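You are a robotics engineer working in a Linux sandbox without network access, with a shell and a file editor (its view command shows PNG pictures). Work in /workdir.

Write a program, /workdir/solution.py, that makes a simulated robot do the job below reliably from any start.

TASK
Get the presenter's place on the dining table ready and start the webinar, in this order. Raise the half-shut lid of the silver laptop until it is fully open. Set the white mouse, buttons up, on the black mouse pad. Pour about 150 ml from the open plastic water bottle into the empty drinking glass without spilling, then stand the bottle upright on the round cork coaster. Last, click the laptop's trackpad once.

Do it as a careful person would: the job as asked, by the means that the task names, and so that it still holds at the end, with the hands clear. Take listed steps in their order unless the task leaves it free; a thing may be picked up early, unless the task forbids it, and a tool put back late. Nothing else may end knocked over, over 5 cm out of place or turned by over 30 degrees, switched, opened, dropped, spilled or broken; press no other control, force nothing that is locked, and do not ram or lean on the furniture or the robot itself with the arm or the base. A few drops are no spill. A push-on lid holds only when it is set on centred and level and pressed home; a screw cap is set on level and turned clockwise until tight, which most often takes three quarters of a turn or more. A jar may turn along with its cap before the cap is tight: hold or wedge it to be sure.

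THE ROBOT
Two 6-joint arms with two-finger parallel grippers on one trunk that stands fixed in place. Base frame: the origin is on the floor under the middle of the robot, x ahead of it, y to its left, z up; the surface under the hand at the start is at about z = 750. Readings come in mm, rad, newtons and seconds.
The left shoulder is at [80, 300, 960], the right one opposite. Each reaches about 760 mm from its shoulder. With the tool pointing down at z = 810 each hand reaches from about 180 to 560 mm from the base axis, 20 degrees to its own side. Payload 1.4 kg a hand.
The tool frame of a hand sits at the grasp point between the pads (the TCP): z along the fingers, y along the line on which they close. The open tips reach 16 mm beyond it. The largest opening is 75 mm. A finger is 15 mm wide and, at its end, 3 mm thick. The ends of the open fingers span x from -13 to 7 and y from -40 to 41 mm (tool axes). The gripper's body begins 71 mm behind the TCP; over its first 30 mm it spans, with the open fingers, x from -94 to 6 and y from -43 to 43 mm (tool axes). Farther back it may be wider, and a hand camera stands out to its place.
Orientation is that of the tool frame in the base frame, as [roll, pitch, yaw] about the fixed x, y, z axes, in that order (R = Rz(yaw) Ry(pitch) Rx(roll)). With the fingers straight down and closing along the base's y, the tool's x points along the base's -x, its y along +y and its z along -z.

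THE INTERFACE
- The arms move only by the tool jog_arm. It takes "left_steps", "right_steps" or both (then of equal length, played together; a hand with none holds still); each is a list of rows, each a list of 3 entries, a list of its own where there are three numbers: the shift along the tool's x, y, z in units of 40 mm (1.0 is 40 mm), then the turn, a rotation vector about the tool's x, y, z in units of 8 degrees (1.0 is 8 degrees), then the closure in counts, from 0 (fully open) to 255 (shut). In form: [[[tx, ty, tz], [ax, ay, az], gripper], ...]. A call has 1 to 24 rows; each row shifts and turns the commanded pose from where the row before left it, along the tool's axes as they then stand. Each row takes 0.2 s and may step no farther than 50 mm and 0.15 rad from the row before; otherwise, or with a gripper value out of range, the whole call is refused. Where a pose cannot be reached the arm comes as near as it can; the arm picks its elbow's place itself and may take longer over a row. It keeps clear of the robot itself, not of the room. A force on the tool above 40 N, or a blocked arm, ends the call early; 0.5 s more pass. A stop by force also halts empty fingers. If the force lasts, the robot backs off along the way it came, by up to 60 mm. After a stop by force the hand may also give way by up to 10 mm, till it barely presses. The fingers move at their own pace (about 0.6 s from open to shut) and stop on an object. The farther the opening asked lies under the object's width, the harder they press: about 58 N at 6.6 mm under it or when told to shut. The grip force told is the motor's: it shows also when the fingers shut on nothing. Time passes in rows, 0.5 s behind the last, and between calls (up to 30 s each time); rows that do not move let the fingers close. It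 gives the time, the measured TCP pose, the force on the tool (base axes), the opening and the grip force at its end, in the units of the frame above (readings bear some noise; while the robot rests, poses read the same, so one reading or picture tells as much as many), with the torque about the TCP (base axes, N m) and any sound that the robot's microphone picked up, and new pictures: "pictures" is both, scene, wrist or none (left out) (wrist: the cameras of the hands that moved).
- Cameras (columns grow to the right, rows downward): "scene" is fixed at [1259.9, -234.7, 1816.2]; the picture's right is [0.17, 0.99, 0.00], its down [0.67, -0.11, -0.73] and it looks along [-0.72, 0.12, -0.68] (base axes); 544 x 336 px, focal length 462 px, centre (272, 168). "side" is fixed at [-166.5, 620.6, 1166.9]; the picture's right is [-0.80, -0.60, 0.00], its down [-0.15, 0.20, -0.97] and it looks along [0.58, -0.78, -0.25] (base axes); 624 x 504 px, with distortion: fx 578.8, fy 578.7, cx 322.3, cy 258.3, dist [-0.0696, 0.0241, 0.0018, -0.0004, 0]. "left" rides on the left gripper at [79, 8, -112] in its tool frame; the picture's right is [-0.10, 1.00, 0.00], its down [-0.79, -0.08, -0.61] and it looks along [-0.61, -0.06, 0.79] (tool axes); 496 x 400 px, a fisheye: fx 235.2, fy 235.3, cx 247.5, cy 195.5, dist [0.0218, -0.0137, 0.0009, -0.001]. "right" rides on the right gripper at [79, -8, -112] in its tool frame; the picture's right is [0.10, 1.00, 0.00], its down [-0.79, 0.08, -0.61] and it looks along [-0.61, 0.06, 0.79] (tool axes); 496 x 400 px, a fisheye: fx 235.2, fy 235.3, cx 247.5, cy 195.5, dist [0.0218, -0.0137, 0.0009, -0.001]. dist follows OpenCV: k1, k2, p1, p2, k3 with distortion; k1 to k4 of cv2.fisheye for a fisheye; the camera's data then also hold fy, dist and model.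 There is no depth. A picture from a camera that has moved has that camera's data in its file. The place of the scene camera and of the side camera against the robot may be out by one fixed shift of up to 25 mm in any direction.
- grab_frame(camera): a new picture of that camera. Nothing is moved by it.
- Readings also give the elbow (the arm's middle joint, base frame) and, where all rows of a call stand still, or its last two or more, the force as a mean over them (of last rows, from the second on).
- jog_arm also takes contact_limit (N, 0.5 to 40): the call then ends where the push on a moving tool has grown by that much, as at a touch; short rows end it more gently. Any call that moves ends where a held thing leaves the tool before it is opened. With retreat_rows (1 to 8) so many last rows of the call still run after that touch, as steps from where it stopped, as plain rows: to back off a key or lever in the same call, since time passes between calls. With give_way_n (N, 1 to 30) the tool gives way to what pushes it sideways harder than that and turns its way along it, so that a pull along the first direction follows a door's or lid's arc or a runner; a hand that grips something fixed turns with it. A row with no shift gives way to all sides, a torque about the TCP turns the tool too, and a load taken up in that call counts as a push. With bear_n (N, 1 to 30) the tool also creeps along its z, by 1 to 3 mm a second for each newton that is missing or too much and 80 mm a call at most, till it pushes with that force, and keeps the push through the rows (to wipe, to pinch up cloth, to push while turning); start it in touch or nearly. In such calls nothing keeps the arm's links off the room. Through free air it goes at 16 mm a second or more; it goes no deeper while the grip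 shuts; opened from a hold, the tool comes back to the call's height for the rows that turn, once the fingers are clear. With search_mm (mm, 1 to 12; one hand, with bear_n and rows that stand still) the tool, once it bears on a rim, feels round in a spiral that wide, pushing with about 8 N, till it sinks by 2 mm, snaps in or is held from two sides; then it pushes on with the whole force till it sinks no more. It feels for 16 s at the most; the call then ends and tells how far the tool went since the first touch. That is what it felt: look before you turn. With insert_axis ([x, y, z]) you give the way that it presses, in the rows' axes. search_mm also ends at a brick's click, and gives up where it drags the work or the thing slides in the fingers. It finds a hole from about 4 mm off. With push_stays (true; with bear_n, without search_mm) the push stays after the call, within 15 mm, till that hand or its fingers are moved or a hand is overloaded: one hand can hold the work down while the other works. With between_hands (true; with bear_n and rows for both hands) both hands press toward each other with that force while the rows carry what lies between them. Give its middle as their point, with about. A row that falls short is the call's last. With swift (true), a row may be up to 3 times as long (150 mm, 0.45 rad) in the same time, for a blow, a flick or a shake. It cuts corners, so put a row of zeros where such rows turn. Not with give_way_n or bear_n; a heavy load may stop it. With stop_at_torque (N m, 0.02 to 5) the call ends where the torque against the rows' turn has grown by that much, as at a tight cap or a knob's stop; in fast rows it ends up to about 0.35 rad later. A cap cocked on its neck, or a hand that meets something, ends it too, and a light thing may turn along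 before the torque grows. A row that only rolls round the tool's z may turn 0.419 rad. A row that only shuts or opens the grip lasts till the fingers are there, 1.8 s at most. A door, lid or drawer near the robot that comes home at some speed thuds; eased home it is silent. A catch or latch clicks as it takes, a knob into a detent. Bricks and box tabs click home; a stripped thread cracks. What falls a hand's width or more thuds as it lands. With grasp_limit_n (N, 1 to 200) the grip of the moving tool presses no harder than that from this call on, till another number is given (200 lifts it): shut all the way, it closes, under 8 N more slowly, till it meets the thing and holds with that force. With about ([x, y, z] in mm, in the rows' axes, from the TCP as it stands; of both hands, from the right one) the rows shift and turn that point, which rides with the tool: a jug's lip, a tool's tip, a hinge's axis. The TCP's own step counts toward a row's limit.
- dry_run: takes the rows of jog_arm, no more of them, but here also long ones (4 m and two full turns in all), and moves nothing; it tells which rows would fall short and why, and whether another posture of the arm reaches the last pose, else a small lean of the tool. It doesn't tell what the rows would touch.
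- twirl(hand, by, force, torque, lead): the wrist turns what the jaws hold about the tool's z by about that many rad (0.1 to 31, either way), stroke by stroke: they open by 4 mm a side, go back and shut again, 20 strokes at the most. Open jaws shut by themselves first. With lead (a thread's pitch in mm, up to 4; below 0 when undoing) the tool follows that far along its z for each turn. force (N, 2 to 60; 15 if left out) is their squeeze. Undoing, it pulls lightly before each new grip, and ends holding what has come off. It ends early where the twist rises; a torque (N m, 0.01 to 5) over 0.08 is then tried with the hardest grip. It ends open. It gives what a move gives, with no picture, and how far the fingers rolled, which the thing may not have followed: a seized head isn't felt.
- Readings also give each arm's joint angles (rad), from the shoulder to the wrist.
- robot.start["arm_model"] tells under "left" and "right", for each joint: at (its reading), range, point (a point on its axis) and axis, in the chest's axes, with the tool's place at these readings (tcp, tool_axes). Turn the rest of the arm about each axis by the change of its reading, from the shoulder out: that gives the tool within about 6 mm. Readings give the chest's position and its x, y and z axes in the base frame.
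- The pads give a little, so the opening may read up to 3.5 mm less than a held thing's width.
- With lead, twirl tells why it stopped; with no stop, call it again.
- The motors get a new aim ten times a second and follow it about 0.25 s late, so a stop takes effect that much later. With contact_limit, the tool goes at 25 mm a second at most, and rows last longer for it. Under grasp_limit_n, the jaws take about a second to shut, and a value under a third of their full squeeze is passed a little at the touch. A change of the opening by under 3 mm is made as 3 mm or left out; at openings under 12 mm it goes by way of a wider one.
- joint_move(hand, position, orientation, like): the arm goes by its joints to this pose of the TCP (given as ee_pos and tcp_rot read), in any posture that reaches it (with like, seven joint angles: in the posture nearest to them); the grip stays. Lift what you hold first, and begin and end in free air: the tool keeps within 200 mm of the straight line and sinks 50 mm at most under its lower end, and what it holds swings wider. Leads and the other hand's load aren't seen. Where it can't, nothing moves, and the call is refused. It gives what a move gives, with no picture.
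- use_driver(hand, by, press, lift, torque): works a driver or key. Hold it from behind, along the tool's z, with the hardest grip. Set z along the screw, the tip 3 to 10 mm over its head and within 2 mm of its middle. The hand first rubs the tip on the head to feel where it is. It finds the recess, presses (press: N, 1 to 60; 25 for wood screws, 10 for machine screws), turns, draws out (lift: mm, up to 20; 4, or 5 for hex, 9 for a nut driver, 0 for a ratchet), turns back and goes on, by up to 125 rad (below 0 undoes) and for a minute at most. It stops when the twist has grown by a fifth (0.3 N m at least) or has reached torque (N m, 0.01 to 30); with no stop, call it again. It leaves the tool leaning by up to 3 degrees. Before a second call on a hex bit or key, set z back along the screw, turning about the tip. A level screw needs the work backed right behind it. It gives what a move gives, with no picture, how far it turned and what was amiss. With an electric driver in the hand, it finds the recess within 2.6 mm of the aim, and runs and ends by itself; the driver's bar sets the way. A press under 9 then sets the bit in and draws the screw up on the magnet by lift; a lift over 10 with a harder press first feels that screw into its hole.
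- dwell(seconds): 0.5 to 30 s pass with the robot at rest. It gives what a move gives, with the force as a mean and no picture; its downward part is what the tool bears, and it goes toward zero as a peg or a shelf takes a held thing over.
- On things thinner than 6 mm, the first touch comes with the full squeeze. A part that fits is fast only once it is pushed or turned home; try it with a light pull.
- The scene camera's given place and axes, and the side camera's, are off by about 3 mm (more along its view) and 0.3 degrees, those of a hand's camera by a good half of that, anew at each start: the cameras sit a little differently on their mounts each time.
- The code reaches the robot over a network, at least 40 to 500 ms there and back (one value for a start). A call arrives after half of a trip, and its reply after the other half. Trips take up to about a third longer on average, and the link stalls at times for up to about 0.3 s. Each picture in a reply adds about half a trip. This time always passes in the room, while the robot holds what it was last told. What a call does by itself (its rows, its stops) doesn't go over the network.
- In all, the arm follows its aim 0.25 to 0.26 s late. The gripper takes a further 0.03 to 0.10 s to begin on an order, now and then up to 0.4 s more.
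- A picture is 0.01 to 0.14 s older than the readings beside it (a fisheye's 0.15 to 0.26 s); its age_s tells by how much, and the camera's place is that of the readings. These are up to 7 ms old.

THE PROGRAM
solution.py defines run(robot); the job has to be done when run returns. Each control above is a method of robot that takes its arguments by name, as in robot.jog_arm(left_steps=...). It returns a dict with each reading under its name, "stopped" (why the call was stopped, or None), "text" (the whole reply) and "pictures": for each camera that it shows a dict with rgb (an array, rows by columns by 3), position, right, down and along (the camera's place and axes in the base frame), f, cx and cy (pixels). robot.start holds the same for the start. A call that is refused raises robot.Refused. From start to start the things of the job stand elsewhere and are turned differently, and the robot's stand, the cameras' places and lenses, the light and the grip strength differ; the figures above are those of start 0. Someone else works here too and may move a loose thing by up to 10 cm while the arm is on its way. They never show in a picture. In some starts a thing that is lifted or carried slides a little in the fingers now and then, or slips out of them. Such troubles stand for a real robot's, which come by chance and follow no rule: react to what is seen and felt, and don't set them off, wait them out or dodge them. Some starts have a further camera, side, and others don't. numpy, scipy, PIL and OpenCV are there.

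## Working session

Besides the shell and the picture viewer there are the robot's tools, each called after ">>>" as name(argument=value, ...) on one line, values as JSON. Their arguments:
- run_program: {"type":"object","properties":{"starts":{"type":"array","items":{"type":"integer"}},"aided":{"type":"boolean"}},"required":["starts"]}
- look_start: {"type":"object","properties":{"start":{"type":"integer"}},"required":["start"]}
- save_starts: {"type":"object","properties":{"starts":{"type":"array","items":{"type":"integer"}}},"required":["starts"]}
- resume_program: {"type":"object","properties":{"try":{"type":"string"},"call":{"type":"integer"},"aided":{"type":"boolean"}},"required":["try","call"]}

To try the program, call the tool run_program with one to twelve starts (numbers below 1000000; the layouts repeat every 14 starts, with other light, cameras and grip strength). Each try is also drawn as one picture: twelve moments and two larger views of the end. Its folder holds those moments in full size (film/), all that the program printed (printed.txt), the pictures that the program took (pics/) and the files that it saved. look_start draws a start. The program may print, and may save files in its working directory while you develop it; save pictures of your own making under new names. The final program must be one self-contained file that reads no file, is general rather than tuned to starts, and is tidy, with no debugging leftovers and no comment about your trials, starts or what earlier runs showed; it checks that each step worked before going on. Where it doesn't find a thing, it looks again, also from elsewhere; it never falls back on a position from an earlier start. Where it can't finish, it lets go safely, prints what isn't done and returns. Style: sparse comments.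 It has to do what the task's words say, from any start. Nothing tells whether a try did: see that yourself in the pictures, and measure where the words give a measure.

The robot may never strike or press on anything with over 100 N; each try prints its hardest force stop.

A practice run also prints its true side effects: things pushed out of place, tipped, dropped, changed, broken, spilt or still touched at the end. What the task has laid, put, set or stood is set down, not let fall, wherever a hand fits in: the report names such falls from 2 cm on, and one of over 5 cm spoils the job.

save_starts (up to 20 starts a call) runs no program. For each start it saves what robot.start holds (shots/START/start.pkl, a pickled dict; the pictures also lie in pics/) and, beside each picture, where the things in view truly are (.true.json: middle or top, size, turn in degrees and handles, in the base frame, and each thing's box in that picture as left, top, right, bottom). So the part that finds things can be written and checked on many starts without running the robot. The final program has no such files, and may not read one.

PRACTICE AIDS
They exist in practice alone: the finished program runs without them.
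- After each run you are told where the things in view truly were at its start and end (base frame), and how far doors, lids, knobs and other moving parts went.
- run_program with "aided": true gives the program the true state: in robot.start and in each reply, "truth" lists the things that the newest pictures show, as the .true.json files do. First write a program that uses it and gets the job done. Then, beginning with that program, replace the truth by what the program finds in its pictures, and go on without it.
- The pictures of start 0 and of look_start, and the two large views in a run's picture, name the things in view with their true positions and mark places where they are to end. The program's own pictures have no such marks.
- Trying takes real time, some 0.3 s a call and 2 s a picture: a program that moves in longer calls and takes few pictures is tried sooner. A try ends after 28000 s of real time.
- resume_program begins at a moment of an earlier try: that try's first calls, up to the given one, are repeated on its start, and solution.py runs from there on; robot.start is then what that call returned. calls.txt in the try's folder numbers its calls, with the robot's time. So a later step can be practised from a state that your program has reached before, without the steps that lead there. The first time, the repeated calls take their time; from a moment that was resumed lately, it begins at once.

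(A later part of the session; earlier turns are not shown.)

```bash
cd /workdir; cat src/head.py src/kin.py src/cam.py src/rig.py src/shapes.py
```

```text
"""Readies the presenter's place: opens the laptop, moves the mouse, pours water, clicks the trackpad."""
import collections
import contextlib
import itertools

import cv2
import numpy as np
from scipy import ndimage, optimize, sparse
from scipy.spatial.transform import Rotation
TABLE = 750.0
SIDE = {"left": -1.0, "right": 1.0}
R_ZERO = np.array([[0.0, 0, 1], [0, 1, 0], [-1, 0, 0]])
WRIST_TO_TCP = np.array([44.0, 0.0, 166.3])
UPPER, FORE, FORE_UP, WRIST = 264.0, 245.0, 60.0, 74.0
Q_LO = np.array([-2.5, -1.535, 0.035, -1.535, -1.535, -2.059])
Q_HI = np.array([2.5, 2.059, 3.054, 1.535, 1.535, 2.059])
UP = np.array([0.0, 0.0, 1.0])


def unit(v):
    v = np.asarray(v, float)
    return v / np.maximum(np.linalg.norm(v, axis=-1, keepdims=True), 1e-9)


def rot(axis, angle):
    a = np.asarray(angle, float)
    i, j = (axis + 1) % 3, (axis + 2) % 3
    m = np.zeros(a.shape + (3, 3))
    m[..., axis, axis] = 1
    m[..., i, i] = m[..., j, j] = np.cos(a)
    m[..., j, i] = np.sin(a)
    m[..., i, j] = -np.sin(a)
    return m


def expm(v):
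    return Rotation.from_rotvec(v).as_matrix()


def logm(m):
    return Rotation.from_matrix(m).as_rotvec()


def arm_base(hand):
    return np.array([60.0, -300.0 * SIDE[hand], 960.0])


def from_reading(hand, j):
    s = SIDE[hand]
    return np.array([s * j[0], j[1], j[3], j[4], -s * (j[5] - np.pi / 2), s * j[6]])


def to_reading(hand, q):
    s = SIDE[hand]
    return [s * q[0], q[1], 0.0, q[2], q[3], np.pi / 2 - s * q[4], s * q[5]]


def chain(hand, q):
    """Shoulder, elbow, wrist pitch joint, wrist centre, TCP and the tool's axes."""
    q = np.asarray(q, float)
    yaw = rot(2, q[..., 0])
    r2 = yaw @ rot(1, q[..., 1])
    r3 = r2 @ rot(1, q[..., 2] - np.pi / 2)
    r4 = r3 @ rot(1, q[..., 3])
    R = r4 @ rot(2, q[..., 4]) @ rot(0, q[..., 5]) @ R_ZERO
    shoulder = arm_base(hand) + 20 * yaw[..., 0]
    elbow = shoulder + UPPER * r2[..., 2]
    pitch = elbow + FORE * r3[..., 0] + FORE_UP * r3[..., 2]
    wrist = pitch + WRIST * r4[..., 0]
    return shoulder, elbow, pitch, wrist, wrist + R @ WRIST_TO_TCP, R


def fk(hand, q):
    return chain(hand, q)[4:]


def ik(hand, p, R):
    """Joint angles, and the least distance to a joint limit (below 0: out of reach)."""
    w = p - R @ WRIST_TO_TCP - arm_base(hand)
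    a = np.arctan2(w[..., 1], w[..., 0])
    m = rot(2, -a) @ R @ R_ZERO.T
    b = np.arcsin(np.clip(m[..., 1, 0], -1, 1))
    th = np.arctan2(-m[..., 2, 0], m[..., 0, 0])
    c = np.arctan2(-m[..., 1, 2], m[..., 1, 1])
    x = np.hypot(w[..., 0], w[..., 1]) - 20 - WRIST * np.cos(th)
    z = w[..., 2] + WRIST * np.sin(th)
    fore, d = np.hypot(FORE, FORE_UP), np.maximum(np.hypot(x, z), 1e-6)
    inner = np.arccos(np.clip((UPPER ** 2 + fore ** 2 - d ** 2) / (2 * UPPER * fore), -1, 1))
    lift = np.arccos(np.clip((UPPER ** 2 + d ** 2 - fore ** 2) / (2 * UPPER * d), -1, 1))
    q2 = np.arctan2(x, z) - lift
    q3 = np.pi - inner + np.arctan2(FORE_UP, FORE)
    q = np.stack([a, q2, q3, th - q2 - q3 + np.pi / 2, b, c], -1)
    margin = np.minimum(q - Q_LO, Q_HI - q).min(-1)
    return q, np.minimum(margin, (UPPER + fore - 4 - d) / 60)


def tool_axes(yaw, pitch, roll=0.0):
    """Fingers heading along yaw, pitch below the level, then rolled about themselves."""
    return rot(2, yaw) @ rot(1, pitch) @ rot(0, roll) @ R_ZERO


def joint_axes(hand, q):
    shoulder, elbow, pitch, wrist, _, R = chain(hand, q)
    level = rot(2, q[0])[:, 1]
    return (np.array([UP, level, level, level, np.cross(unit(wrist - pitch), level), R[:, 2]]),
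            np.array([arm_base(hand), shoulder, elbow, pitch, wrist, wrist]))


def gravity_torque(hand, q, load):
    shoulder, elbow, pitch, wrist, tcp, R = chain(hand, q)
    axes, points = joint_axes(hand, q)
    masses = [((shoulder + elbow) / 2, 1.47, 1), ((elbow + pitch) / 2, 0.98, 2), ((pitch + wrist) / 2, 0.46, 3),
              (wrist + 10 * R[:, 2], 0.35, 4), (wrist + R @ [8, 0, 70], 0.6, 5), (tcp, load, 5)]
    torque = np.zeros(6)
    for place, kg, last in masses:
        arm = place - points[:last + 1]
        torque[:last + 1] += (axes[:last + 1, 1] * arm[:, 0] - axes[:last + 1, 0] * arm[:, 1]) * kg * 9.81e-3
    return torque
GRIPPER_OUTLINE = {
    "left": [(184, 160), (198, 180), (198, 288), (247, 288), (247, 264), (309, 258), (299, 150), (313, 148),
             (388, 220), (406, 258), (366, 332), (325, 372), (325, 400), (188, 400), (188, 370), (140, 325), (98, 264)],
    "right": [(180, 150), (196, 150), (186, 260), (248, 266), (248, 292), (293, 292), (295, 180), (306, 162), (318, 166),
              (398, 267), (352, 335), (308, 372), (308, 400), (173, 400), (173, 372), (125, 332), (86, 266), (104, 222)]}


class View:
    """A picture with its camera; R holds the picture's right, down and along as columns."""

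    def __init__(self, pic, hand=None, q=None, load=0.0, gap=75.0):
        self.rgb = np.asarray(pic["rgb"])
        self.h, self.w = self.rgb.shape[:2]
        self.pos = np.array(pic["position"], float)
        u, _, vt = np.linalg.svd(np.array([pic["right"], pic["down"], pic["along"]], float).T)
        self.R = u @ vt
        self.f = np.array([pic["f"], pic.get("fy", pic["f"])], float)
        self.c = np.array([pic["cx"], pic["cy"]], float)
        self.fisheye = pic.get("model") == "fisheye"
        self.k = np.zeros(5)
        if pic.get("dist") is not None:
            self.k[:len(pic["dist"])] = pic["dist"]
        if not self.k.any():
            self.c -= 0.5
        self.hand, self.q, self.load = hand, q, load
        self.told = self.pos, self.R
        self.slack, self.edges = np.zeros(6), {}
        self.grey = self.rgb.astype(np.float32).mean(-1)
        self.free = np.ones((self.h, self.w), np.uint8)
        if hand:
            self.free[:] = 0
            cv2.circle(self.free, (int(self.c[0]), int(self.c[1])), int(1.095 * self.f[0]), 1, -1)
            outline = np.array(GRIPPER_OUTLINE[hand])
            cv2.fillPoly(self.free, [cv2.convexHull(outline) if gap < 59 else outline], 0)

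    def _bend(self, t):
        k, s = self.k, t * t
        return t * (1 + s * (k[0] + s * (k[1] + s * (k[2] + s * k[3]))))

    def _distort(self, xy):
        k, x, y = self.k, xy[..., 0], xy[..., 1]
        s = np.minimum(x * x + y * y, 2.0)
        g = 1 + s * (k[0] + s * (k[1] + s * k[4]))
        return np.stack([x * g + 2 * k[2] * x * y + k[3] * (s + 2 * x * x),
                         y * g + k[2] * (s + 2 * y * y) + 2 * k[3] * x * y], -1)

    def pixels(self, d):
        if self.fisheye:
            r = np.maximum(np.hypot(d[..., 0], d[..., 1]), 1e-9)
            t = np.minimum(np.arctan2(r, d[..., 2]), 1.6)
            return d[..., :2] * (self._bend(t) / r)[..., None] * self.f + self.c
        return self._distort(d[..., :2] / np.maximum(d[..., 2:], 1e-3)) * self.f + self.c

    def project(self, p):
        return self.pixels((np.asarray(p, float) - self.pos) @ self.R)

    def bearings(self, uv):
        xy = (np.asarray(uv, float) - self.c) / self.f
        if self.fisheye:
            r = np.maximum(np.linalg.norm(xy, axis=-1), 1e-9)
            t = r.copy()
            for _ in range(6):
                t = t + r - self._bend(t)
            return np.concatenate([xy * (np.sin(t) / r)[..., None], np.cos(t)[..., None]], -1)
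        g = xy.copy()
        for _ in range(6):
            g = g + xy - self._distort(g)
        return unit(np.concatenate([g, np.ones_like(g[..., :1])], -1))

    def rays(self, uv):
        return self.bearings(uv) @ self.R.T

    def on_level(self, uv, z):
        d = self.rays(uv)
        return self.pos + d * ((z - self.pos[2]) / np.minimum(d[..., 2], -1e-6))[..., None]

    def sample(self, image, p, nearest=False):
        """The image's values at the world points p; 0 outside of it."""
        uv = self.project(p).astype(np.float32)
        return lookup(image, uv, nearest)


def lookup(image, uv, nearest=False):
    flat = uv.reshape(-1, 2).astype(np.float32)
    grid = np.concatenate([flat, np.zeros((-len(flat) % 256, 2), np.float32)]).reshape(-1, 256, 2)
    out = cv2.remap(image, grid, None, cv2.INTER_NEAREST if nearest else cv2.INTER_LINEAR)
    return out.reshape((-1,) + image.shape[2:])[:len(flat)].reshape(uv.shape[:-1] + image.shape[2:])
STILL = [0.0, 0.0, 0.0]
SERVO_STIFFNESS = np.array([80.0, 80, 80, 10, 10, 10])


class Trouble(Exception):
    """A step that could not be done."""


    """Something moved or slipped, so the step has to be planned anew."""


class Rig:
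    """Moves the arms in true coordinates, making up for their errors."""

    def __init__(self, robot):
        self.robot, self.read = robot, robot.start
        self.cal = Calibration({hand: self.motors(hand) for hand in SIDE})
        self.aim = {hand: self.told(hand) for hand in SIDE}
        self.grip = dict.fromkeys(SIDE, 0)
        self.load = dict.fromkeys(SIDE, 0.0)
        self.adrift = set(SIDE)
        self.slack = {name: np.zeros(6) for name in self.read["pictures"]}

    def told(self, hand):
        return np.array(self.read[hand + "_ee_pos"]), Rotation.from_euler("xyz", self.read[hand + "_tcp_rot"]).as_matrix()

    def motors(self, hand):
        return from_reading(hand, self.read[hand + "_joint angles"])

    def pose(self, hand):
        p0, R0 = fk(hand, self.motors(hand))
        p, R = self.cal.arm[hand].pose(self.motors(hand), self.load[hand], self.slack[hand])
        return p + self.told(hand)[0] - p0, R

    def joints(self, hand):
        return ik(hand, *self.pose(hand))[0]

    def gap(self, hand):
        return self.read[hand + "_finger_gap"]

    def wrap(self, name, pic):
        if name in SIDE:
            return View(pic, name, self.motors(name), self.load[name], self.gap(name))
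        return View(pic)

    def snap(self, name):
        view = self.wrap(name, self.robot.grab_frame(camera=name)["pictures"][name])
        view.slack = self.slack[name]
        self.cal.place(view)
        return view

    def look(self, name):
        """A new picture; that of a hand also tells where the hand truly is."""
        view = self.snap(name)
        if view.hand:
            view.slack = np.zeros(6)
            self.cal.register(view)
            self.slack[name] = view.slack
        return view

    def jog(self, hand, poses, rest=0, **options):
        """Sends the motors' poses as rows; gives why the call stopped, or None."""
        rows = []
        p0, R0 = self.aim[hand]
        for p, R in poses:
            rows.append([(R0.T @ (p - p0) / 40).tolist(), (logm(R0.T @ R) / np.radians(8)).tolist(), self.grip[hand]])
            p0, R0 = p, R
        rows += [[STILL, STILL, self.grip[hand]]] * rest
        self.read = self.robot.jog_arm(**{hand + "_steps": rows}, **options)
        self.aim[hand] = p0, R0
        if self.read["stopped"]:
            self.aim[hand] = self.told(hand)
            self.adrift.add(hand)
        return self.read["stopped"]

    def anchor(self, hand):
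        """After a stop the robot's own aim is unknown; a joint move on the spot sets it anew."""
        if hand in self.adrift:
            p, R = self.aim[hand]
            try:
                self.read = self.robot.joint_move(hand=hand, position=p.tolist(), like=to_reading(hand, self.motors(hand)),
                                                  orientation=Rotation.from_matrix(R).as_euler("xyz").tolist())
                self.adrift.discard(hand)
            except self.robot.Refused:
                pass

    def command(self, hand, q):
        arm = self.cal.arm[hand]
        p, R = fk(hand, q)
        q = ik(hand, p - arm.shift(), R)[0]
        return np.clip(q - arm.bend(q, self.load[hand]) - self.slack[hand] - self.load[hand] * droop(hand, q), Q_LO, Q_HI)

    def lag(self, hand):
        return ik(hand, *self.told(hand))[0] - ik(hand, *self.aim[hand])[0]

    def weigh(self, hand):
        """The load in kg, by how far the soft joints hang below their aim."""
        by_kg = droop(hand, self.motors(hand))
        return by_kg @ self.lag(hand) / (by_kg @ by_kg)

    def glide(self, hand, path, speed=170.0, turn=0.55, ease=False, keep_trim=False, rest=1, **options):
        """Follows a path of true joint angles at so many mm and rad a second."""
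        path = densify(path)
        P, R = fk(hand, path)
        took = np.maximum(np.linalg.norm(np.diff(P, axis=0), axis=1) / speed, np.abs(np.diff(path, axis=0)).max(1) / (1.3 * turn))
        took = np.maximum(took, np.linalg.norm(logm(np.swapaxes(R[:-1], 1, 2) @ R[1:]), axis=1) / turn)
        clock = np.r_[0, np.cumsum(took + 1e-9)]
        trim = ik(hand, *self.aim[hand])[0] - self.command(hand, path[0])
        rows = max(int(np.ceil(clock[-1] / 0.2 * (1.5 if ease else 1))), 2 if ease else 1, int(np.abs(trim).max() / 0.02) + 1)
        calls = int(np.ceil(rows / (24 - rest)))
        for k in range(calls):
            s = np.linspace(0, 1, int(np.ceil(rows / calls)) + 1)[1:]
            s = (k + (s * s * (3 - 2 * s) if ease else s)) / calls
            Q = np.stack([np.interp(s * clock[-1], clock, c) for c in path.T], -1)
            Q = [self.command(hand, q) + trim * (1 if keep_trim else 1 - t) for q, t in zip(Q, s)]
            if self.jog(hand, zip(*fk(hand, np.clip(Q, Q_LO, Q_HI))), rest if k == calls - 1 else 0, **options):
                break
        return self.read["stopped"]

    def settle(self, hand, p, R, tolerance=1.2, tries=4):
        """Nudges the aim till the tool truly is at the pose; friction holds the joints back."""
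        goal = ik(hand, p, R)[0]
        for _ in range(tries):
            here, axes = self.pose(hand)
            if np.linalg.norm(here - p) + 60 * np.linalg.norm(logm(axes.T @ R)) < tolerance + 0.5:
                break
            q = ik(hand, *self.aim[hand])[0] + 0.85 * np.clip(goal - self.joints(hand), -0.03, 0.03)
            if self.jog(hand, [fk(hand, np.clip(q, Q_LO, Q_HI))], 1):
                break
        return np.linalg.norm(self.pose(hand)[0] - p)

    def fingers(self, hand, opening, **options):
        self.grip[hand] = int(np.clip(255 * (1 - opening / 75), 0, 255))
        self.jog(hand, [], 3, **options)
        return self.gap(hand)


def droop(hand, q):
    return (gravity_torque(hand, q, 1.0) - gravity_torque(hand, q, 0.0)) / SERVO_STIFFNESS


def densify(path, step=0.03):
    path = np.asarray(path, float)
    parts = [np.linspace(a, b, int(np.abs(b - a).max() / step) + 2)[1:] for a, b in zip(path[:-1], path[1:])]
    return np.concatenate([path[:1]] + parts)


def straight(hand, start, end, step=10.0):
    """Joint angles along a straight move between two poses, and their least distance to a limit."""
    turn = logm(start[1].T @ end[1])
    s = np.linspace(0, 1, int(max(np.linalg.norm(end[0] - start[0]), 150 * np.linalg.norm(turn)) / step) + 2)[:, None]
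    q, margin = ik(hand, start[0] + s * (end[0] - start[0]), start[1] @ expm(s * turn))
    return q, margin.min()
BOTTLE_Z = np.array([0, 6, 110, 125, 143, 188, 213.0])
BOTTLE_R = np.array([26, 31.5, 32, 31, 29, 12.5, 12.5])
BOTTLE_TOP, LIP_R = 213.0, 11.0
GLASS_TOP, GLASS_R, GLASS_FOOT_R, GLASS_FLOOR = 110.0, 35.0, 30.5, 9.0
COASTER_R, COASTER_TOP = 50.0, 6.0
PAD_HALF, PAD_TOP = np.array([128.0, 90.0]), 4.0
MOUSE_SIZE = np.array([102.0, 58.0, 27.0])
LAPTOP_WIDTH, LAPTOP_DEPTH, LAPTOP_TOP, HINGE_Z = 352.0, 238.0, 16.0, 13.0
LID_OPEN, TRACKPAD_AT = np.radians(105), 186.0
FORK_GAP, FORK_PLAY, MOUSE_GRIP_Z = 44.0, 0.1, 17.0
CAMERA_AT = np.array([79.0, 0.0, -112.0])
LEVELS = np.arange(GLASS_FLOOR, GLASS_TOP - 8, 0.5)


def inner_radius(z):
    return np.interp(z, [0, GLASS_TOP], [GLASS_FOOT_R, GLASS_R]) - 1.8


def millilitres(level):
    return np.pi * inner_radius((level + GLASS_FLOOR) / 2) ** 2 * (level - GLASS_FLOOR) / 1000


class Laptop:
    """Placed by the middle of its hinge; along runs with the hinge, front points to the user."""

    def __init__(self, x, y, yaw, angle):
        self.state = np.array([x, y, yaw, angle])
        self.hinge, self.angle = np.array([x, y, TABLE + HINGE_Z]), angle
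        self.along, self.front = rot(2, yaw).T[:2]

    def lid_axes(self, angle=None):
        """Columns: with the hinge, up the lid, out of its back."""
        return rot(2, self.state[2]) @ rot(0, self.angle if angle is None else angle)

    def base(self):
        half = np.array([LAPTOP_WIDTH, LAPTOP_DEPTH + 4, LAPTOP_TOP]) / 2
        return box(self.hinge + (half[1] - 4) * self.front + (half[2] - HINGE_Z) * UP, self.lid_axes(0), half)

    def lid(self, angle=None):
        axes = self.lid_axes(angle)
        return box(self.hinge + axes @ [0, LAPTOP_DEPTH / 2 - 5, 6], axes, [LAPTOP_WIDTH / 2, LAPTOP_DEPTH / 2 + 5, 4])


def cylinder(centre, radius, top, bottom=0.0):
    def distance(p):
        a = np.hypot(p[..., 0] - centre[0], p[..., 1] - centre[1]) - radius
        b = np.maximum(p[..., 2] - top, bottom - p[..., 2])
        return np.hypot(np.maximum(a, 0), np.maximum(b, 0)) + np.minimum(np.maximum(a, b), 0)
    return distance


def box(centre, axes, half):
    def distance(p):
        d = np.abs((p - centre) @ axes) - half
        return np.linalg.norm(np.maximum(d, 0), axis=-1) + np.minimum(d.max(-1), 0)
    return distance


def balls(centres, radii):
    def distance(p):
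        square = (p ** 2).sum(-1)[..., None] - 2 * p @ centres.T + (centres ** 2).sum(-1)
        return (np.sqrt(np.maximum(square, 0)) - radii).min(-1)
    return distance


def hand_balls(hand, gap):
    """Spheres (x, y, z, radius) that cover a gripper and its camera, in tool axes."""
    finger = [(3, 2, 12, 4), (-2, 3, -2, 8), (-4, 5, -20, 11), (-22, 4, -24, 9), (-6, 10, -40, 13), (-32, 7, -42, 12),
              (-7, 14, -58, 13), (-33, 12, -60, 14), (-60, 10, -62, 13), (-84, 8, -66, 13)]
    parts = [(x, s * (gap / 2 + y), z, r) for x, y, z, r in finger for s in (-1, 1)]
    parts += [(x, y, -80, 17) for x in (-9, -44, -79) for y in (-32, 0, 32)]
    parts += [(-44, 0, z, 33) for z in (-112, -142, -172)]
    parts += [(x, -8 * SIDE[hand], -125, 9) for x in (0, 22, 44)] + [(82, -8 * SIDE[hand], -119, 24)]
    return np.array(parts, float)


def bottle_grip(pitch, height, depth):
    """The bottle's foot and axis in tool axes, for fingers that dip by pitch, hold it at height and reach depth past its axis."""
    axis = tool_axes(0, pitch).T @ UP
    return np.array([0, 0, -depth]) - height * axis, axis


def bottle_balls(grip):
    foot, axis = bottle_grip(*grip)
    side = unit(np.cross(axis, [0, 1, 0]))
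    ring = [foot + 10 * axis + 22 * (np.cos(a) * side + np.sin(a) * np.cross(axis, side)) for a in np.arange(8) * np.pi / 4]
    stack = [(32, 32), (58, 33), (84, 33), (110, 33), (136, 32), (160, 26), (180, 18), (194, 17), (204, 14)]
    return np.array([np.r_[p, 10] for p in ring] + [np.r_[foot + h * axis, r] for h, r in stack])
```

```bash
cd /workdir; cat src/world.py src/plan.py src/watch.py
```

```text
class World:
    """What is known to stand where, and the moves that keep clear of it."""

    def __init__(self, rig):
        self.rig = rig
        self.rng = np.random.default_rng(0)
        self.at = {}
        self.depth = 2000.0
        self.held = {hand: np.zeros((0, 4)) for hand in SIDE}

    @property
    def laptop(self):
        return Laptop(*self.at["laptop"])

    def things(self):
        """Distance functions. What lies deeper in the table than the work is not surveyed, and so kept out of."""
        at = self.at
        found = {"table": lambda p: p[..., 2] - TABLE, "beyond": lambda p: self.depth - p[..., 0],
                 "plate": box([26, 0, 822], np.eye(3), [128, 434, 26]), "pole": cylinder([-20, 0], 50, 1600)}
        for hand in SIDE:
            found["base " + hand] = cylinder(arm_base(hand), 52, 995)
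        if "laptop" in at:
            found["laptop"], found["lid"] = self.laptop.base(), self.laptop.lid()
        if "mouse" in at:
            found["mouse"] = box(at["mouse"][:3] + MOUSE_SIZE[2] / 2 * UP, rot(2, at["mouse"][3]), MOUSE_SIZE / 2)
        if "pad" in at:
            turn = rot(2, at["pad"][3])
            found["wrist rest"] = box(at["pad"][:3] + turn @ [85, 0, 8], turn, [34, 52, 16])
        if "bottle" in at:
            body, neck = (cylinder(at["bottle"], r, at["bottle"][2] + top) for r, top in ((32, 168), (17, BOTTLE_TOP)))
            found["bottle"] = lambda p: np.minimum(body(p), neck(p))
        if "glass" in at:
            found["glass"] = cylinder(at["glass"], GLASS_R, TABLE + GLASS_TOP)
        return found

    def spheres(self, hand, Q, gap=None, held=None):
        shoulder, elbow, pitch, wrist, tcp, R = chain(hand, Q)
        tool = np.vstack([hand_balls(hand, self.rig.gap(hand) if gap is None else gap), self.held[hand] if held is None else held])
        top = np.cross(unit(wrist - pitch), rot(2, Q[:, 0])[..., 1])
        arm = [shoulder + s * (elbow - shoulder) for s in (0.45, 0.72, 1)] + [elbow + s * (pitch - elbow) for s in (0.25, 0.5, 0.75, 1)]
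        arm = np.stack(arm + [wrist + 42 * top], 1)
        return (np.concatenate([arm, tcp[:, None] + tool[:, :3] @ np.swapaxes(R, 1, 2)], 1),
                np.r_[45, 45, 52, 48, 45, 45, 46, 40, tool[:, 3]])

    def other_arm(self, hand, Q=None):
        other = other_hand(hand)
        centres, radii = self.spheres(other, self.rig.joints(other)[None] if Q is None else Q)
        return balls(centres.reshape(-1, 3), np.tile(radii, len(centres)) + 12)

    def clearance(self, hand, Q, skip=(), gap=None, held=None, extra=(), slack=None):
        """Least distance of the arm from all things, for each row of joint angles; slack credits named things."""
        Q = np.atleast_2d(Q)
        centres, radii = self.spheres(hand, Q, gap, held)
        things = dict(self.things(), other=self.other_arm(hand), **{f"extra {k}": e for k, e in enumerate(extra)})
        least = np.full(len(Q), 200.0)
        for name, distance in things.items():
            if name not in skip:
                first = 4 if name == "base " + hand else 0
                least = np.minimum(least, (distance(centres[:, first:]) - radii[first:]).min(1) + (slack or {}).get(name, 0))
        own = np.linalg.norm(centres[:, 8:, None] - centres[:, None, :3], axis=-1) - radii[8:, None] - radii[:3]
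        return np.minimum(least, own.min((1, 2)))

    def is_clear(self, hand, path, margin, **options):
        """The margin may be less near ends that are themselves close to something."""
        path = densify(path, 0.035)
        room = self.clearance(hand, path, **options)
        way = np.r_[0, np.cumsum(np.linalg.norm(np.diff(fk(hand, path)[0], axis=0), axis=1))]
        return (room >= np.minimum(margin, np.minimum(room[0] + 0.2 * way, room[-1] + 0.2 * (way[-1] - way)) - 2.5)).all()

    def escape(self, hand, q, **options):
        """A short way from a tight place into the open."""
        way = [q]
        while len(way) < 10 and self.clearance(hand, way[-1], **options)[0] < 50:
            near = np.clip(way[-1] + 0.07 * unit(self.rng.normal(0, 1, (150, 6))), Q_LO + 0.04, Q_HI - 0.04)
            near = near[ik(hand, *fk(hand, near))[1] > 0.02]
            way.append(near[self.clearance(hand, near, **options).argmax()] if len(near) else q)
        return way[1:]

    def connect(self, hand, ends, margin, **options):
        """Grows a tree of ways from each of two ends till they meet."""
        trees, (a, b) = [[way] for way in ends], (way[-1] for way in ends)
        for k in range(250):
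            target = a + self.rng.random() * (b - a) + self.rng.normal(0, min(0.02 * k, 0.6), 6)
            for tree in trees[::1 - k % 2 * 2]:
                way = min(tree, key=lambda way: np.linalg.norm((way[-1] - target) * [2, 2, 1.5, 1, 0.8, 0.4]))
                steps = densify([way[-1], target], 0.05)
                blocked = (self.clearance(hand, steps, **options) < margin) | (ik(hand, *fk(hand, steps))[1] < 0.03)
                target = steps[max(blocked.argmax() - 2, 0) if blocked.any() else -1]
                tree.append(way + [target])
            if not blocked.any():
                return trees[0][-1] + trees[1][-1][::-1]
        return None

    def route(self, hand, goal, **options):
        start = self.rig.joints(hand)
        if self.is_clear(hand, [start, goal], 32, **options):
            return [start, goal]
        ends = [[q] + self.escape(hand, q, **options) for q in (start, goal)]
        for margin in (35, 20):
            path = self.connect(hand, ends, margin, **options)
            if path is not None:
                path = densify(path, 0.08)
                for _ in range(60):
                    i, j = np.sort(self.rng.integers(0, len(path), 2))
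                    shorter = np.vstack([path[:i], densify(path[[i, j]], 0.08), path[j + 1:]])
                    if j > i + 1 and self.is_clear(hand, shorter, margin - 3, **options):
                        path = shorter
                return ndimage.uniform_filter1d(np.pad(path, ((1, 1), (0, 0)), "edge"), 3, 0, mode="nearest")
        return None

    def level_route(self, hand, start, goal):
        """A way for a held thing that keeps it level and as low as can be."""
        turn = logm(goal[1] @ start[1].T)
        for margin, lift in ((22, 0), (22, 20), (10, 0), (10, 25), (10, 60), (10, 125), (3, 25)):
            spread = np.linspace(0, 1, 60)[:, None] * self.rng.normal(0, 1, (60, 3))
            for dx, dy, twist in spread:
                via = (start[0] + goal[0]) / 2 + [110 * dx, 110 * dy, lift], rot(2, 0.6 * twist) @ expm(turn / 2) @ start[1]
                if ik(hand, *via)[1] < 0.04:
                    continue
                stops = [start, (start[0] + lift * UP, start[1]), via, (goal[0] + lift * UP, goal[1]), goal]
                legs, margins = zip(*(straight(hand, a, b) for a, b in zip(stops, stops[1:])))
                path = np.vstack(legs)
                if min(margins) > 0.02 and self.is_clear(hand, path, margin, slack={"table": 15}):
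                    return path
        return None

    def vantages(self, hand, points, distance, elevation, azimuth=None, seen=(), extra=(), blocking=()):
        """Joint angles, each with its cost, from which the hand's camera has the points in plain view; best first."""
        n, rng, middle = 12000, self.rng, points.mean(0)
        toward = arm_base(hand) - middle
        wanted, spread = (np.arctan2(toward[1], toward[0]), 1.2) if azimuth is None else azimuth
        noise = rng.normal(0, 1, (3, n))
        ray = (rot(2, wanted + spread * noise[0]) @ rot(1, -elevation - 0.12 * noise[1]))[..., 0]
        eye = middle + ray * (distance * np.exp(0.2 * noise[2]))[:, None]
        model = self.rig.wrap(hand, self.rig.robot.start["pictures"][hand])
        mount = Rotation.from_euler("xyz", self.rig.robot.start[hand + "_tcp_rot"]).as_matrix().T @ model.R
        pixel = np.stack([rng.uniform(110, 385, n), rng.uniform(60, 170, n)], -1)
        sight = model.bearings(pixel) @ mount.T
        R = frame(-ray, rng.normal(0, 1, (n, 3)) - UP) @ np.swapaxes(frame(sight, np.array([1.0, 0, 0])), 1, 2)
        Q, margin = ik(hand, eye - R @ CAMERA_AT, R)
        uv = model.pixels((points - eye[:, None]) @ R @ mount)
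        inside = cv2.erode(model.free, np.ones((21, 21), np.uint8), borderValue=0)
        cost = (noise ** 2).sum(0) + 2 * (np.linalg.norm(pixel - model.c, axis=1) / 130) ** 2 + 0.3 * Q[:, 5] ** 2
        keep = np.nonzero((margin > 0.1) & (lookup(inside, uv, True) > 0).all(1))[0]
        keep = keep[np.argsort(cost[keep])][:1200]
        for others in ((), extra) if len(keep) else ():
            keep = keep[self.clearance(hand, Q[keep], {"other"} & set(seen), extra=others) > 28][:250]
            if not len(keep):
                return []
        line = points[:, None] + np.linspace(0.04, 0.9, 16)[:, None] * (eye[keep][:, None, None] - points[:, None])
        things = dict(self.things(), other=self.other_arm(hand))
        for distance_to in [things[name] for name in things if name not in ("table", "beyond", "wrist rest", *seen)] + list(blocking):
            cost[keep] += 60 * (distance_to(line).min(2) < 4).mean(1)
        return [(cost[k], Q[k]) for k in keep[np.argsort(cost[keep])]]


def other_hand(hand):
    return "left" if hand == "right" else "right"


def frame(first, second):
    side = unit(np.cross(first, second))
    return np.stack([first, np.cross(side, first), side], -1)
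def bottle_pose(grip, foot, heading):
    """The tool's pose that stands the held bottle upright on foot."""
    R = tool_axes(heading, grip[0])
    return foot - R @ bottle_grip(*grip)[0], R


def pour_poses(grip, glass, toward, spin, tilts):
    """The tool's poses that hold the lip over the glass while the bottle leans by tilts."""
    tilts = np.atleast_1d(tilts)
    ahead = rot(2, toward)[:, 0]
    lean = rot(2, toward) @ rot(1, tilts) @ rot(2, -toward)
    back = np.interp(tilts, np.radians([0, 30, 55]), [85, 45, 12])
    height = np.maximum(np.interp(tilts, np.radians([30, 60, 85]), [55, 30, 24]) + GLASS_TOP,
                        28 + BOTTLE_TOP * np.cos(tilts) + 21 * np.sin(tilts))
    lip = np.r_[glass[:2], TABLE] - back[:, None] * ahead + height[:, None] * UP
    p, R = bottle_pose(grip, -BOTTLE_TOP * UP - LIP_R * ahead, toward + spin)
    return lip + lean @ p, lean @ R


def rate(world, hand, poses, **options):
    """How comfortably a run of poses fits: by the clearance in mm and the distance to the joints' limits."""
    Q, margin = ik(hand, *poses)
    if margin.min() < 0.04 or (len(Q) > 1 and np.abs(np.diff(Q, axis=0)).max() > 0.6):
        return -100.0
    room = world.clearance(hand, Q, **options).min()
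    return min(room, 25, 120 * margin.min()) + 0.05 * min(room, 60) + 5 * min(margin.min(), 0.5)


def approach_poses(pose, lift):
    p, R = pose
    way = 85 * unit(-R[:, 2] + lift * UP) if lift < 2 else 120 * UP - 15 * R[:, 2]
    return p + np.linspace(1, 0, 6)[:, None] * way, np.repeat(R[None], 6, 0)


def rank_stands(world, hand, grip, foot, skip):
    """Headings and ways of approach for an open hand round a bottle that stands at foot, best first."""
    out = foot - arm_base(hand)
    found = []
    for turn, lift in itertools.product(np.radians(np.arange(-100, 101, 10)), (0, 0.6, 2)):
        heading = np.arctan2(out[1], out[0]) + turn
        poses = approach_poses(bottle_pose(grip, foot, heading), lift)
        found.append((rate(world, hand, poses, skip=skip, gap=75, held=np.zeros((0, 4))) - abs(turn) - 1.5 * lift, heading, lift))
    return sorted(found, reverse=True)


def rank_pours(world, hand, grip):
    tilts = np.radians(np.arange(0, 111, 10))
    found = []
    for toward, side, skew in itertools.product(np.radians(np.arange(0, 360, 15)), (-1, 1), np.radians([-60, -45, -30, -15, 0, 15, 30])):
        spin = side * (np.pi / 2 + skew)
        poses = pour_poses(grip, world.at["glass"], toward, spin, tilts)
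        score = rate(world, hand, poses, skip=("bottle",), gap=62, held=bottle_balls(grip), slack={"glass": 12})
        found.append((score - 8 * abs(skew), toward, spin))
    return sorted(found, reverse=True)


def fork_poses(laptop, fork, angles, back=0.0):
    """The tool's poses with a corner of the lid between the parted fingers."""
    end, slant, flip = fork
    inward, across = -np.array([end * np.cos(slant), np.sin(slant), 0]), flip * UP
    at = np.array([end * (LAPTOP_WIDTH / 2 - 28), LAPTOP_DEPTH - 28, 6]) - np.multiply.outer(back, inward)
    axes = laptop.lid_axes(np.atleast_1d(angles))
    p = laptop.hinge + (axes @ at[..., None])[..., 0]
    return p, np.broadcast_to(axes @ np.stack([np.cross(across, inward), across, inward], -1), (len(p), 3, 3))


def fork_angle(laptop, p):
    return np.arctan2((p - laptop.hinge)[2], (p - laptop.hinge) @ laptop.front) - np.arctan2(6, LAPTOP_DEPTH - 28)


def rank_forks(world, hand):
    laptop, way, found = world.laptop, np.linspace(0, 110, 5), []
    for fork in itertools.product((-1, 1), np.radians(np.arange(-15, 91, 15)), (-1, 1)):
        stages = [fork_poses(laptop, fork, np.linspace(laptop.angle, LID_OPEN + 0.2, 10)),
                  fork_poses(laptop, fork, laptop.angle, way), fork_poses(laptop, fork, LID_OPEN, way)]
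        found.append((min(rate(world, hand, poses, skip=("lid",), gap=FORK_GAP) for poses in stages) - 2 * abs(fork[1] - 0.3), fork))
    return sorted(found, reverse=True)


def mouse_pose(place, hold):
    """Fingers across a mouse that lies at place (x, y, z, heading); hold: end, lean along and across, shift along."""
    end, lean, cant, shift = hold
    turn = rot(2, place[3] + end)
    return place[:3] + turn @ [shift, 0, MOUSE_GRIP_Z + 25 * abs(cant)], turn @ rot(0, cant) @ tool_axes(0, np.pi / 2 - lean)


def mouse_balls(hold):
    p, R = mouse_pose(np.zeros(4), hold)
    return np.array([np.r_[([x, y, 14] - p) @ R, 15] for x in (-36, -12, 12, 36) for y in (-14, 14)])


def from_above(pose, height=100.0):
    way = unit(UP - pose[1][:, 2])
    return pose[0] + np.linspace(height, 0, 5)[:, None] * way, np.repeat(pose[1][None], 5, 0)


def rate_mouse(world, hand, place, hold):
    return rate(world, hand, from_above(mouse_pose(place, hold)), skip=("mouse",), gap=70, slack={"table": 25})


def rank_mouse_puts(world, hand, goal, hold, roll):
    places = [np.r_[goal, heading] for heading in np.radians(np.arange(0, 360, 15))]
    scores = [rate_mouse(world, hand, place, hold) - 0.5 * abs(ik(hand, *mouse_pose(place, hold))[0][5] - roll) for place in places]
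    return sorted(zip(scores, places), key=lambda f: -f[0])


def rank_mouse_holds(world, hand, goal):
    picks = []
    for hold in itertools.product((0, np.pi), np.radians(np.arange(-27, 46, 9)), np.radians([0, -8, 8]), (0, -12, 12, -24, 24)):
        picks.append((rate_mouse(world, hand, world.at["mouse"], hold) - 6 * abs(hold[1]) - 35 * abs(hold[2]) - 0.17 * abs(hold[3]), hold))
    found = []
    for score, hold in sorted(picks, reverse=True)[:8]:
        put = rank_mouse_puts(world, hand, goal, hold, ik(hand, *mouse_pose(world.at["mouse"], hold))[0][5])[0][0]
        found.append((min(score, put + 10) + 0.05 * put, hold))
    return sorted(found, reverse=True)


def press_poses(spot, axes, heights):
    """The tool's poses that put the lowest corner of the shut fingertips over the spot."""
    corners = np.array([[x, y, 15.5] for x in (-5, 7) for y in (-3, 3)]) @ axes.T
    low = corners[corners[:, 2] < corners[:, 2].min() + 1].mean(0)
    return spot - low + np.multiply.outer(heights, UP), np.repeat(axes[None], len(heights), 0)


def rank_presses(world, hand):
    laptop, found = world.laptop, []
    for off in (0, -15, -30, 15, 30):
        spot = laptop.hinge + TRACKPAD_AT * laptop.front + off * laptop.along + (LAPTOP_TOP - HINGE_Z) * UP
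        out = spot - arm_base(hand)
        for turn, pitch, roll in itertools.product(np.radians([-20, 0, 20]), np.radians(np.arange(30, 91, 6)), np.radians([0, -90, 90, -45, 45])):
            axes = tool_axes(np.arctan2(out[1], out[0]) + turn, pitch, roll)
            poses = press_poses(spot, axes, np.array([70, 35, 0, -15]))
            if ik(hand, *poses)[1].min() > 0.04:
                heel = world.spheres(hand, ik(hand, *poses)[0][2:3], 0)
                room = min((laptop.base()(heel[0][0]) - heel[1])[np.linalg.norm(heel[0][0] - spot, axis=1) > 32].min(), 15)
                score = rate(world, hand, poses, skip=("laptop", "table"), gap=0)
                found.append((score + 1.5 * room + 4 * pitch - 0.15 * abs(off) - 3 * abs(turn) - abs(roll), spot, axes))
    return sorted(found, key=lambda f: -f[0])
PARKED = [-0.1, -0.5, 1.92, 1.25, 0, 0]
SURVEY = [[0, -0.25, 1.75, 1.3, 0, 0], [0.45, -0.2, 1.7, 1.35, -0.25, -0.5], [0.75, 0.2, 1.25, 1.35, -0.2, 0.7],
          [0.1, 0.25, 1.25, 1.35, 0.3, -0.9], [-0.15, 0.1, 1.45, 1.25, 0.2, 0.6]]
SURE = {"laptop": 0.5, "bottle": 0.5, "glass": 0.48, "mouse": 1.25, "coaster": 1.0, "pad": 0.6}


def mirrored(hand, q):
    return np.array(q, float) * [SIDE[hand], 1, 1, 1, SIDE[hand], SIDE[hand]]


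class Watch:
    """Finds the things, and keeps an eye on them while the arms move."""

    def __init__(self, world):
        self.world, self.rig, self.at = world, world.rig, world.at
        self.fixed = [name for name in self.rig.slack if name not in SIDE]
        self.places, self.lost = None, set()

    def survey(self):
        rig = self.rig
        views = [rig.wrap(name, pic) for name, pic in rig.robot.start["pictures"].items() if name in SIDE]
        for hand in SIDE:
            rig.anchor(hand)
            p, R = rig.pose(hand)
            self.glide(hand, straight(hand, (p, R), (p + [-15, 0, 100], tool_axes(0, 1.45)))[0])
            for q in SURVEY + [PARKED]:
                self.glide(hand, [rig.joints(hand), mirrored(hand, q)])
                views.append(rig.snap(hand))
        views += [rig.snap(name) for name in self.fixed]
        if not rig.cal.survey(views):
            raise Trouble("the table top was not made out")
        rig.slack.update((name, view.slack) for name, view in zip(self.fixed[::-1], views[::-1]))
        grid = GRID[::4, ::4]
        on_table = cv2.blur(bare_table(views, grid).astype(np.float32), (21, 21)) > 0.25
        in_reach = np.min([np.linalg.norm(grid - arm_base(hand), axis=-1) for hand in SIDE], 0) < 850
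        self.places = grid[on_table & in_reach & (grid[..., 0] > 170)]
        self.lost = {name for name in SURE if not self.find(views, name)}

    def candidates(self, views, name, near=None):
        if name == "laptop":
            return search_laptop(views, np.radians(50) if near is None else near[3])
        places = self.places if near is None else self.places[np.linalg.norm(self.places[:, :2] - near[:2], axis=1) < 135]
        if name == "glass" and "bottle" in self.at:
            places = places[np.linalg.norm(places - self.at["bottle"], axis=1) > 55]
        return search(views, name, places)

    def find(self, views, name):
        state, score = self.candidates(views, name)[0]
        if score > SURE[name] * np.sqrt(len(views)):
            self.at[name] = state
            return True
        return False

    def seek(self, name):
        """Looks for a thing from several places high above the table."""
        world, last, views = self.world, self.at.get(name), []
        unsure = box([600, 0, TABLE], np.eye(3), [430, 700, 230]) if last is None else cylinder(last, 120, TABLE + 200)
        for turn in (0, 0.9, -0.9, 0.4):
            for hand in SIDE:
                spot = world.rng.choice(self.places) if last is None else np.r_[last[:2], TABLE]
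                toward = arm_base(hand) - spot
                if not len(world.held[hand]):
                    azimuth = np.arctan2(toward[1], toward[0]) + turn, 0.4
                    choices = world.vantages(hand, spot + [[0, 0, 0], [0, 0, 100]], 400, 1.0, azimuth, (name,), [unsure])
                    if self.visit(hand, choices, watchful=False, extra=[unsure]):
                        views.append(self.rig.look(hand))
                        self.visit(hand, [(0, mirrored(hand, PARKED))], watchful=False, extra=[unsure])
            if views and self.find(views + [self.rig.look(camera) for camera in self.fixed], name):
                self.lost.discard(name)
                return
        raise Trouble(f"the {name} was not found")

    def check(self, *needed):
        """Takes new pictures and brings the places up to date; the needed things have to show in them."""
        views = [self.rig.look(name) for name in self.rig.slack]
        news = []
        for name in [name for name in SURE if name in self.at]:
            old, sure = self.at[name], SURE[name] * np.sqrt(len(views))
            start = old
            if name == "laptop" and name in needed:
                angles = np.c_[np.tile(old[:3], (60, 1)), np.radians(np.linspace(15, 133, 60))]
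                start = angles[support(views, name, angles, 2).sum(0).argmax()]
            state, score = refine(views, name, start, 3)
            if score < 1.3 * sure:
                other, better = self.candidates(views, name, old)[0]
                if better > max(sure, 1.3 * score):
                    state, score = other, better
            if score > (0.55 if name in needed else 1) * sure:
                shift = np.linalg.norm(state[:2] - old[:2])
                if name in needed or shift > 10:
                    self.at[name] = state
                if shift > 10:
                    news.append(f"the {name} has moved")
            elif name in needed:
                self.lost.add(name)
                news.append(f"the {name} is out of sight")
        if news:
            raise Again(", ".join(news))
        return dict(zip(self.rig.slack, views))

    def glide(self, hand, path, speed=170.0, **options):
        stopped = self.rig.glide(hand, path, speed, **options)
        if stopped:
            raise Again(stopped)

    def follow(self, hand, path, speed=170.0, watchful=True, **options):
        """Near the glass and the bottle, which others may shift, it goes bit by bit and looks in between."""
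        path, first = densify(path), 0
        centres, radii = self.world.spheres(hand, path)
        tall = [(distance(centres) - radii).min(1) for name, distance in self.world.things().items() if name in ("glass", "bottle")]
        room = np.min(tall + [np.full(len(path), 200.0)], 0)
        way = np.r_[0, np.cumsum(np.linalg.norm(np.diff(centres[:, 8:], axis=0), axis=-1).mean(1))]
        for k in range(len(path) if watchful else 0):
            if room[k] < 90 and way[k] - way[first] > 80 and way[-1] - way[k] > 35 and room[k:].min() < room[k] - 5:
                self.glide(hand, path[first:k + 1], speed, **options)
                self.check()
                first = k
        self.glide(hand, path[first:], speed, **options)

    def visit(self, hand, choices, watchful=True, **options):
        """Takes the hand to the first of these vantages to which there is a clear way."""
        self.rig.anchor(hand)
        for _, q in choices[:6]:
            path = self.world.route(hand, q, **options)
            if path is not None:
                self.rig.slack[hand] = np.zeros(6)
                self.follow(hand, path, watchful=watchful)
                return True
        return False

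    def travel(self, hand, q, **options):
        if not self.visit(hand, [(0, q)], **options):
            raise Again(f"no clear way for the {hand} hand")

    def park(self, hand):
        if np.abs(self.rig.joints(hand) - mirrored(hand, PARKED)).max() > 0.12:
            self.travel(hand, mirrored(hand, PARKED), skip=("beyond",))
```

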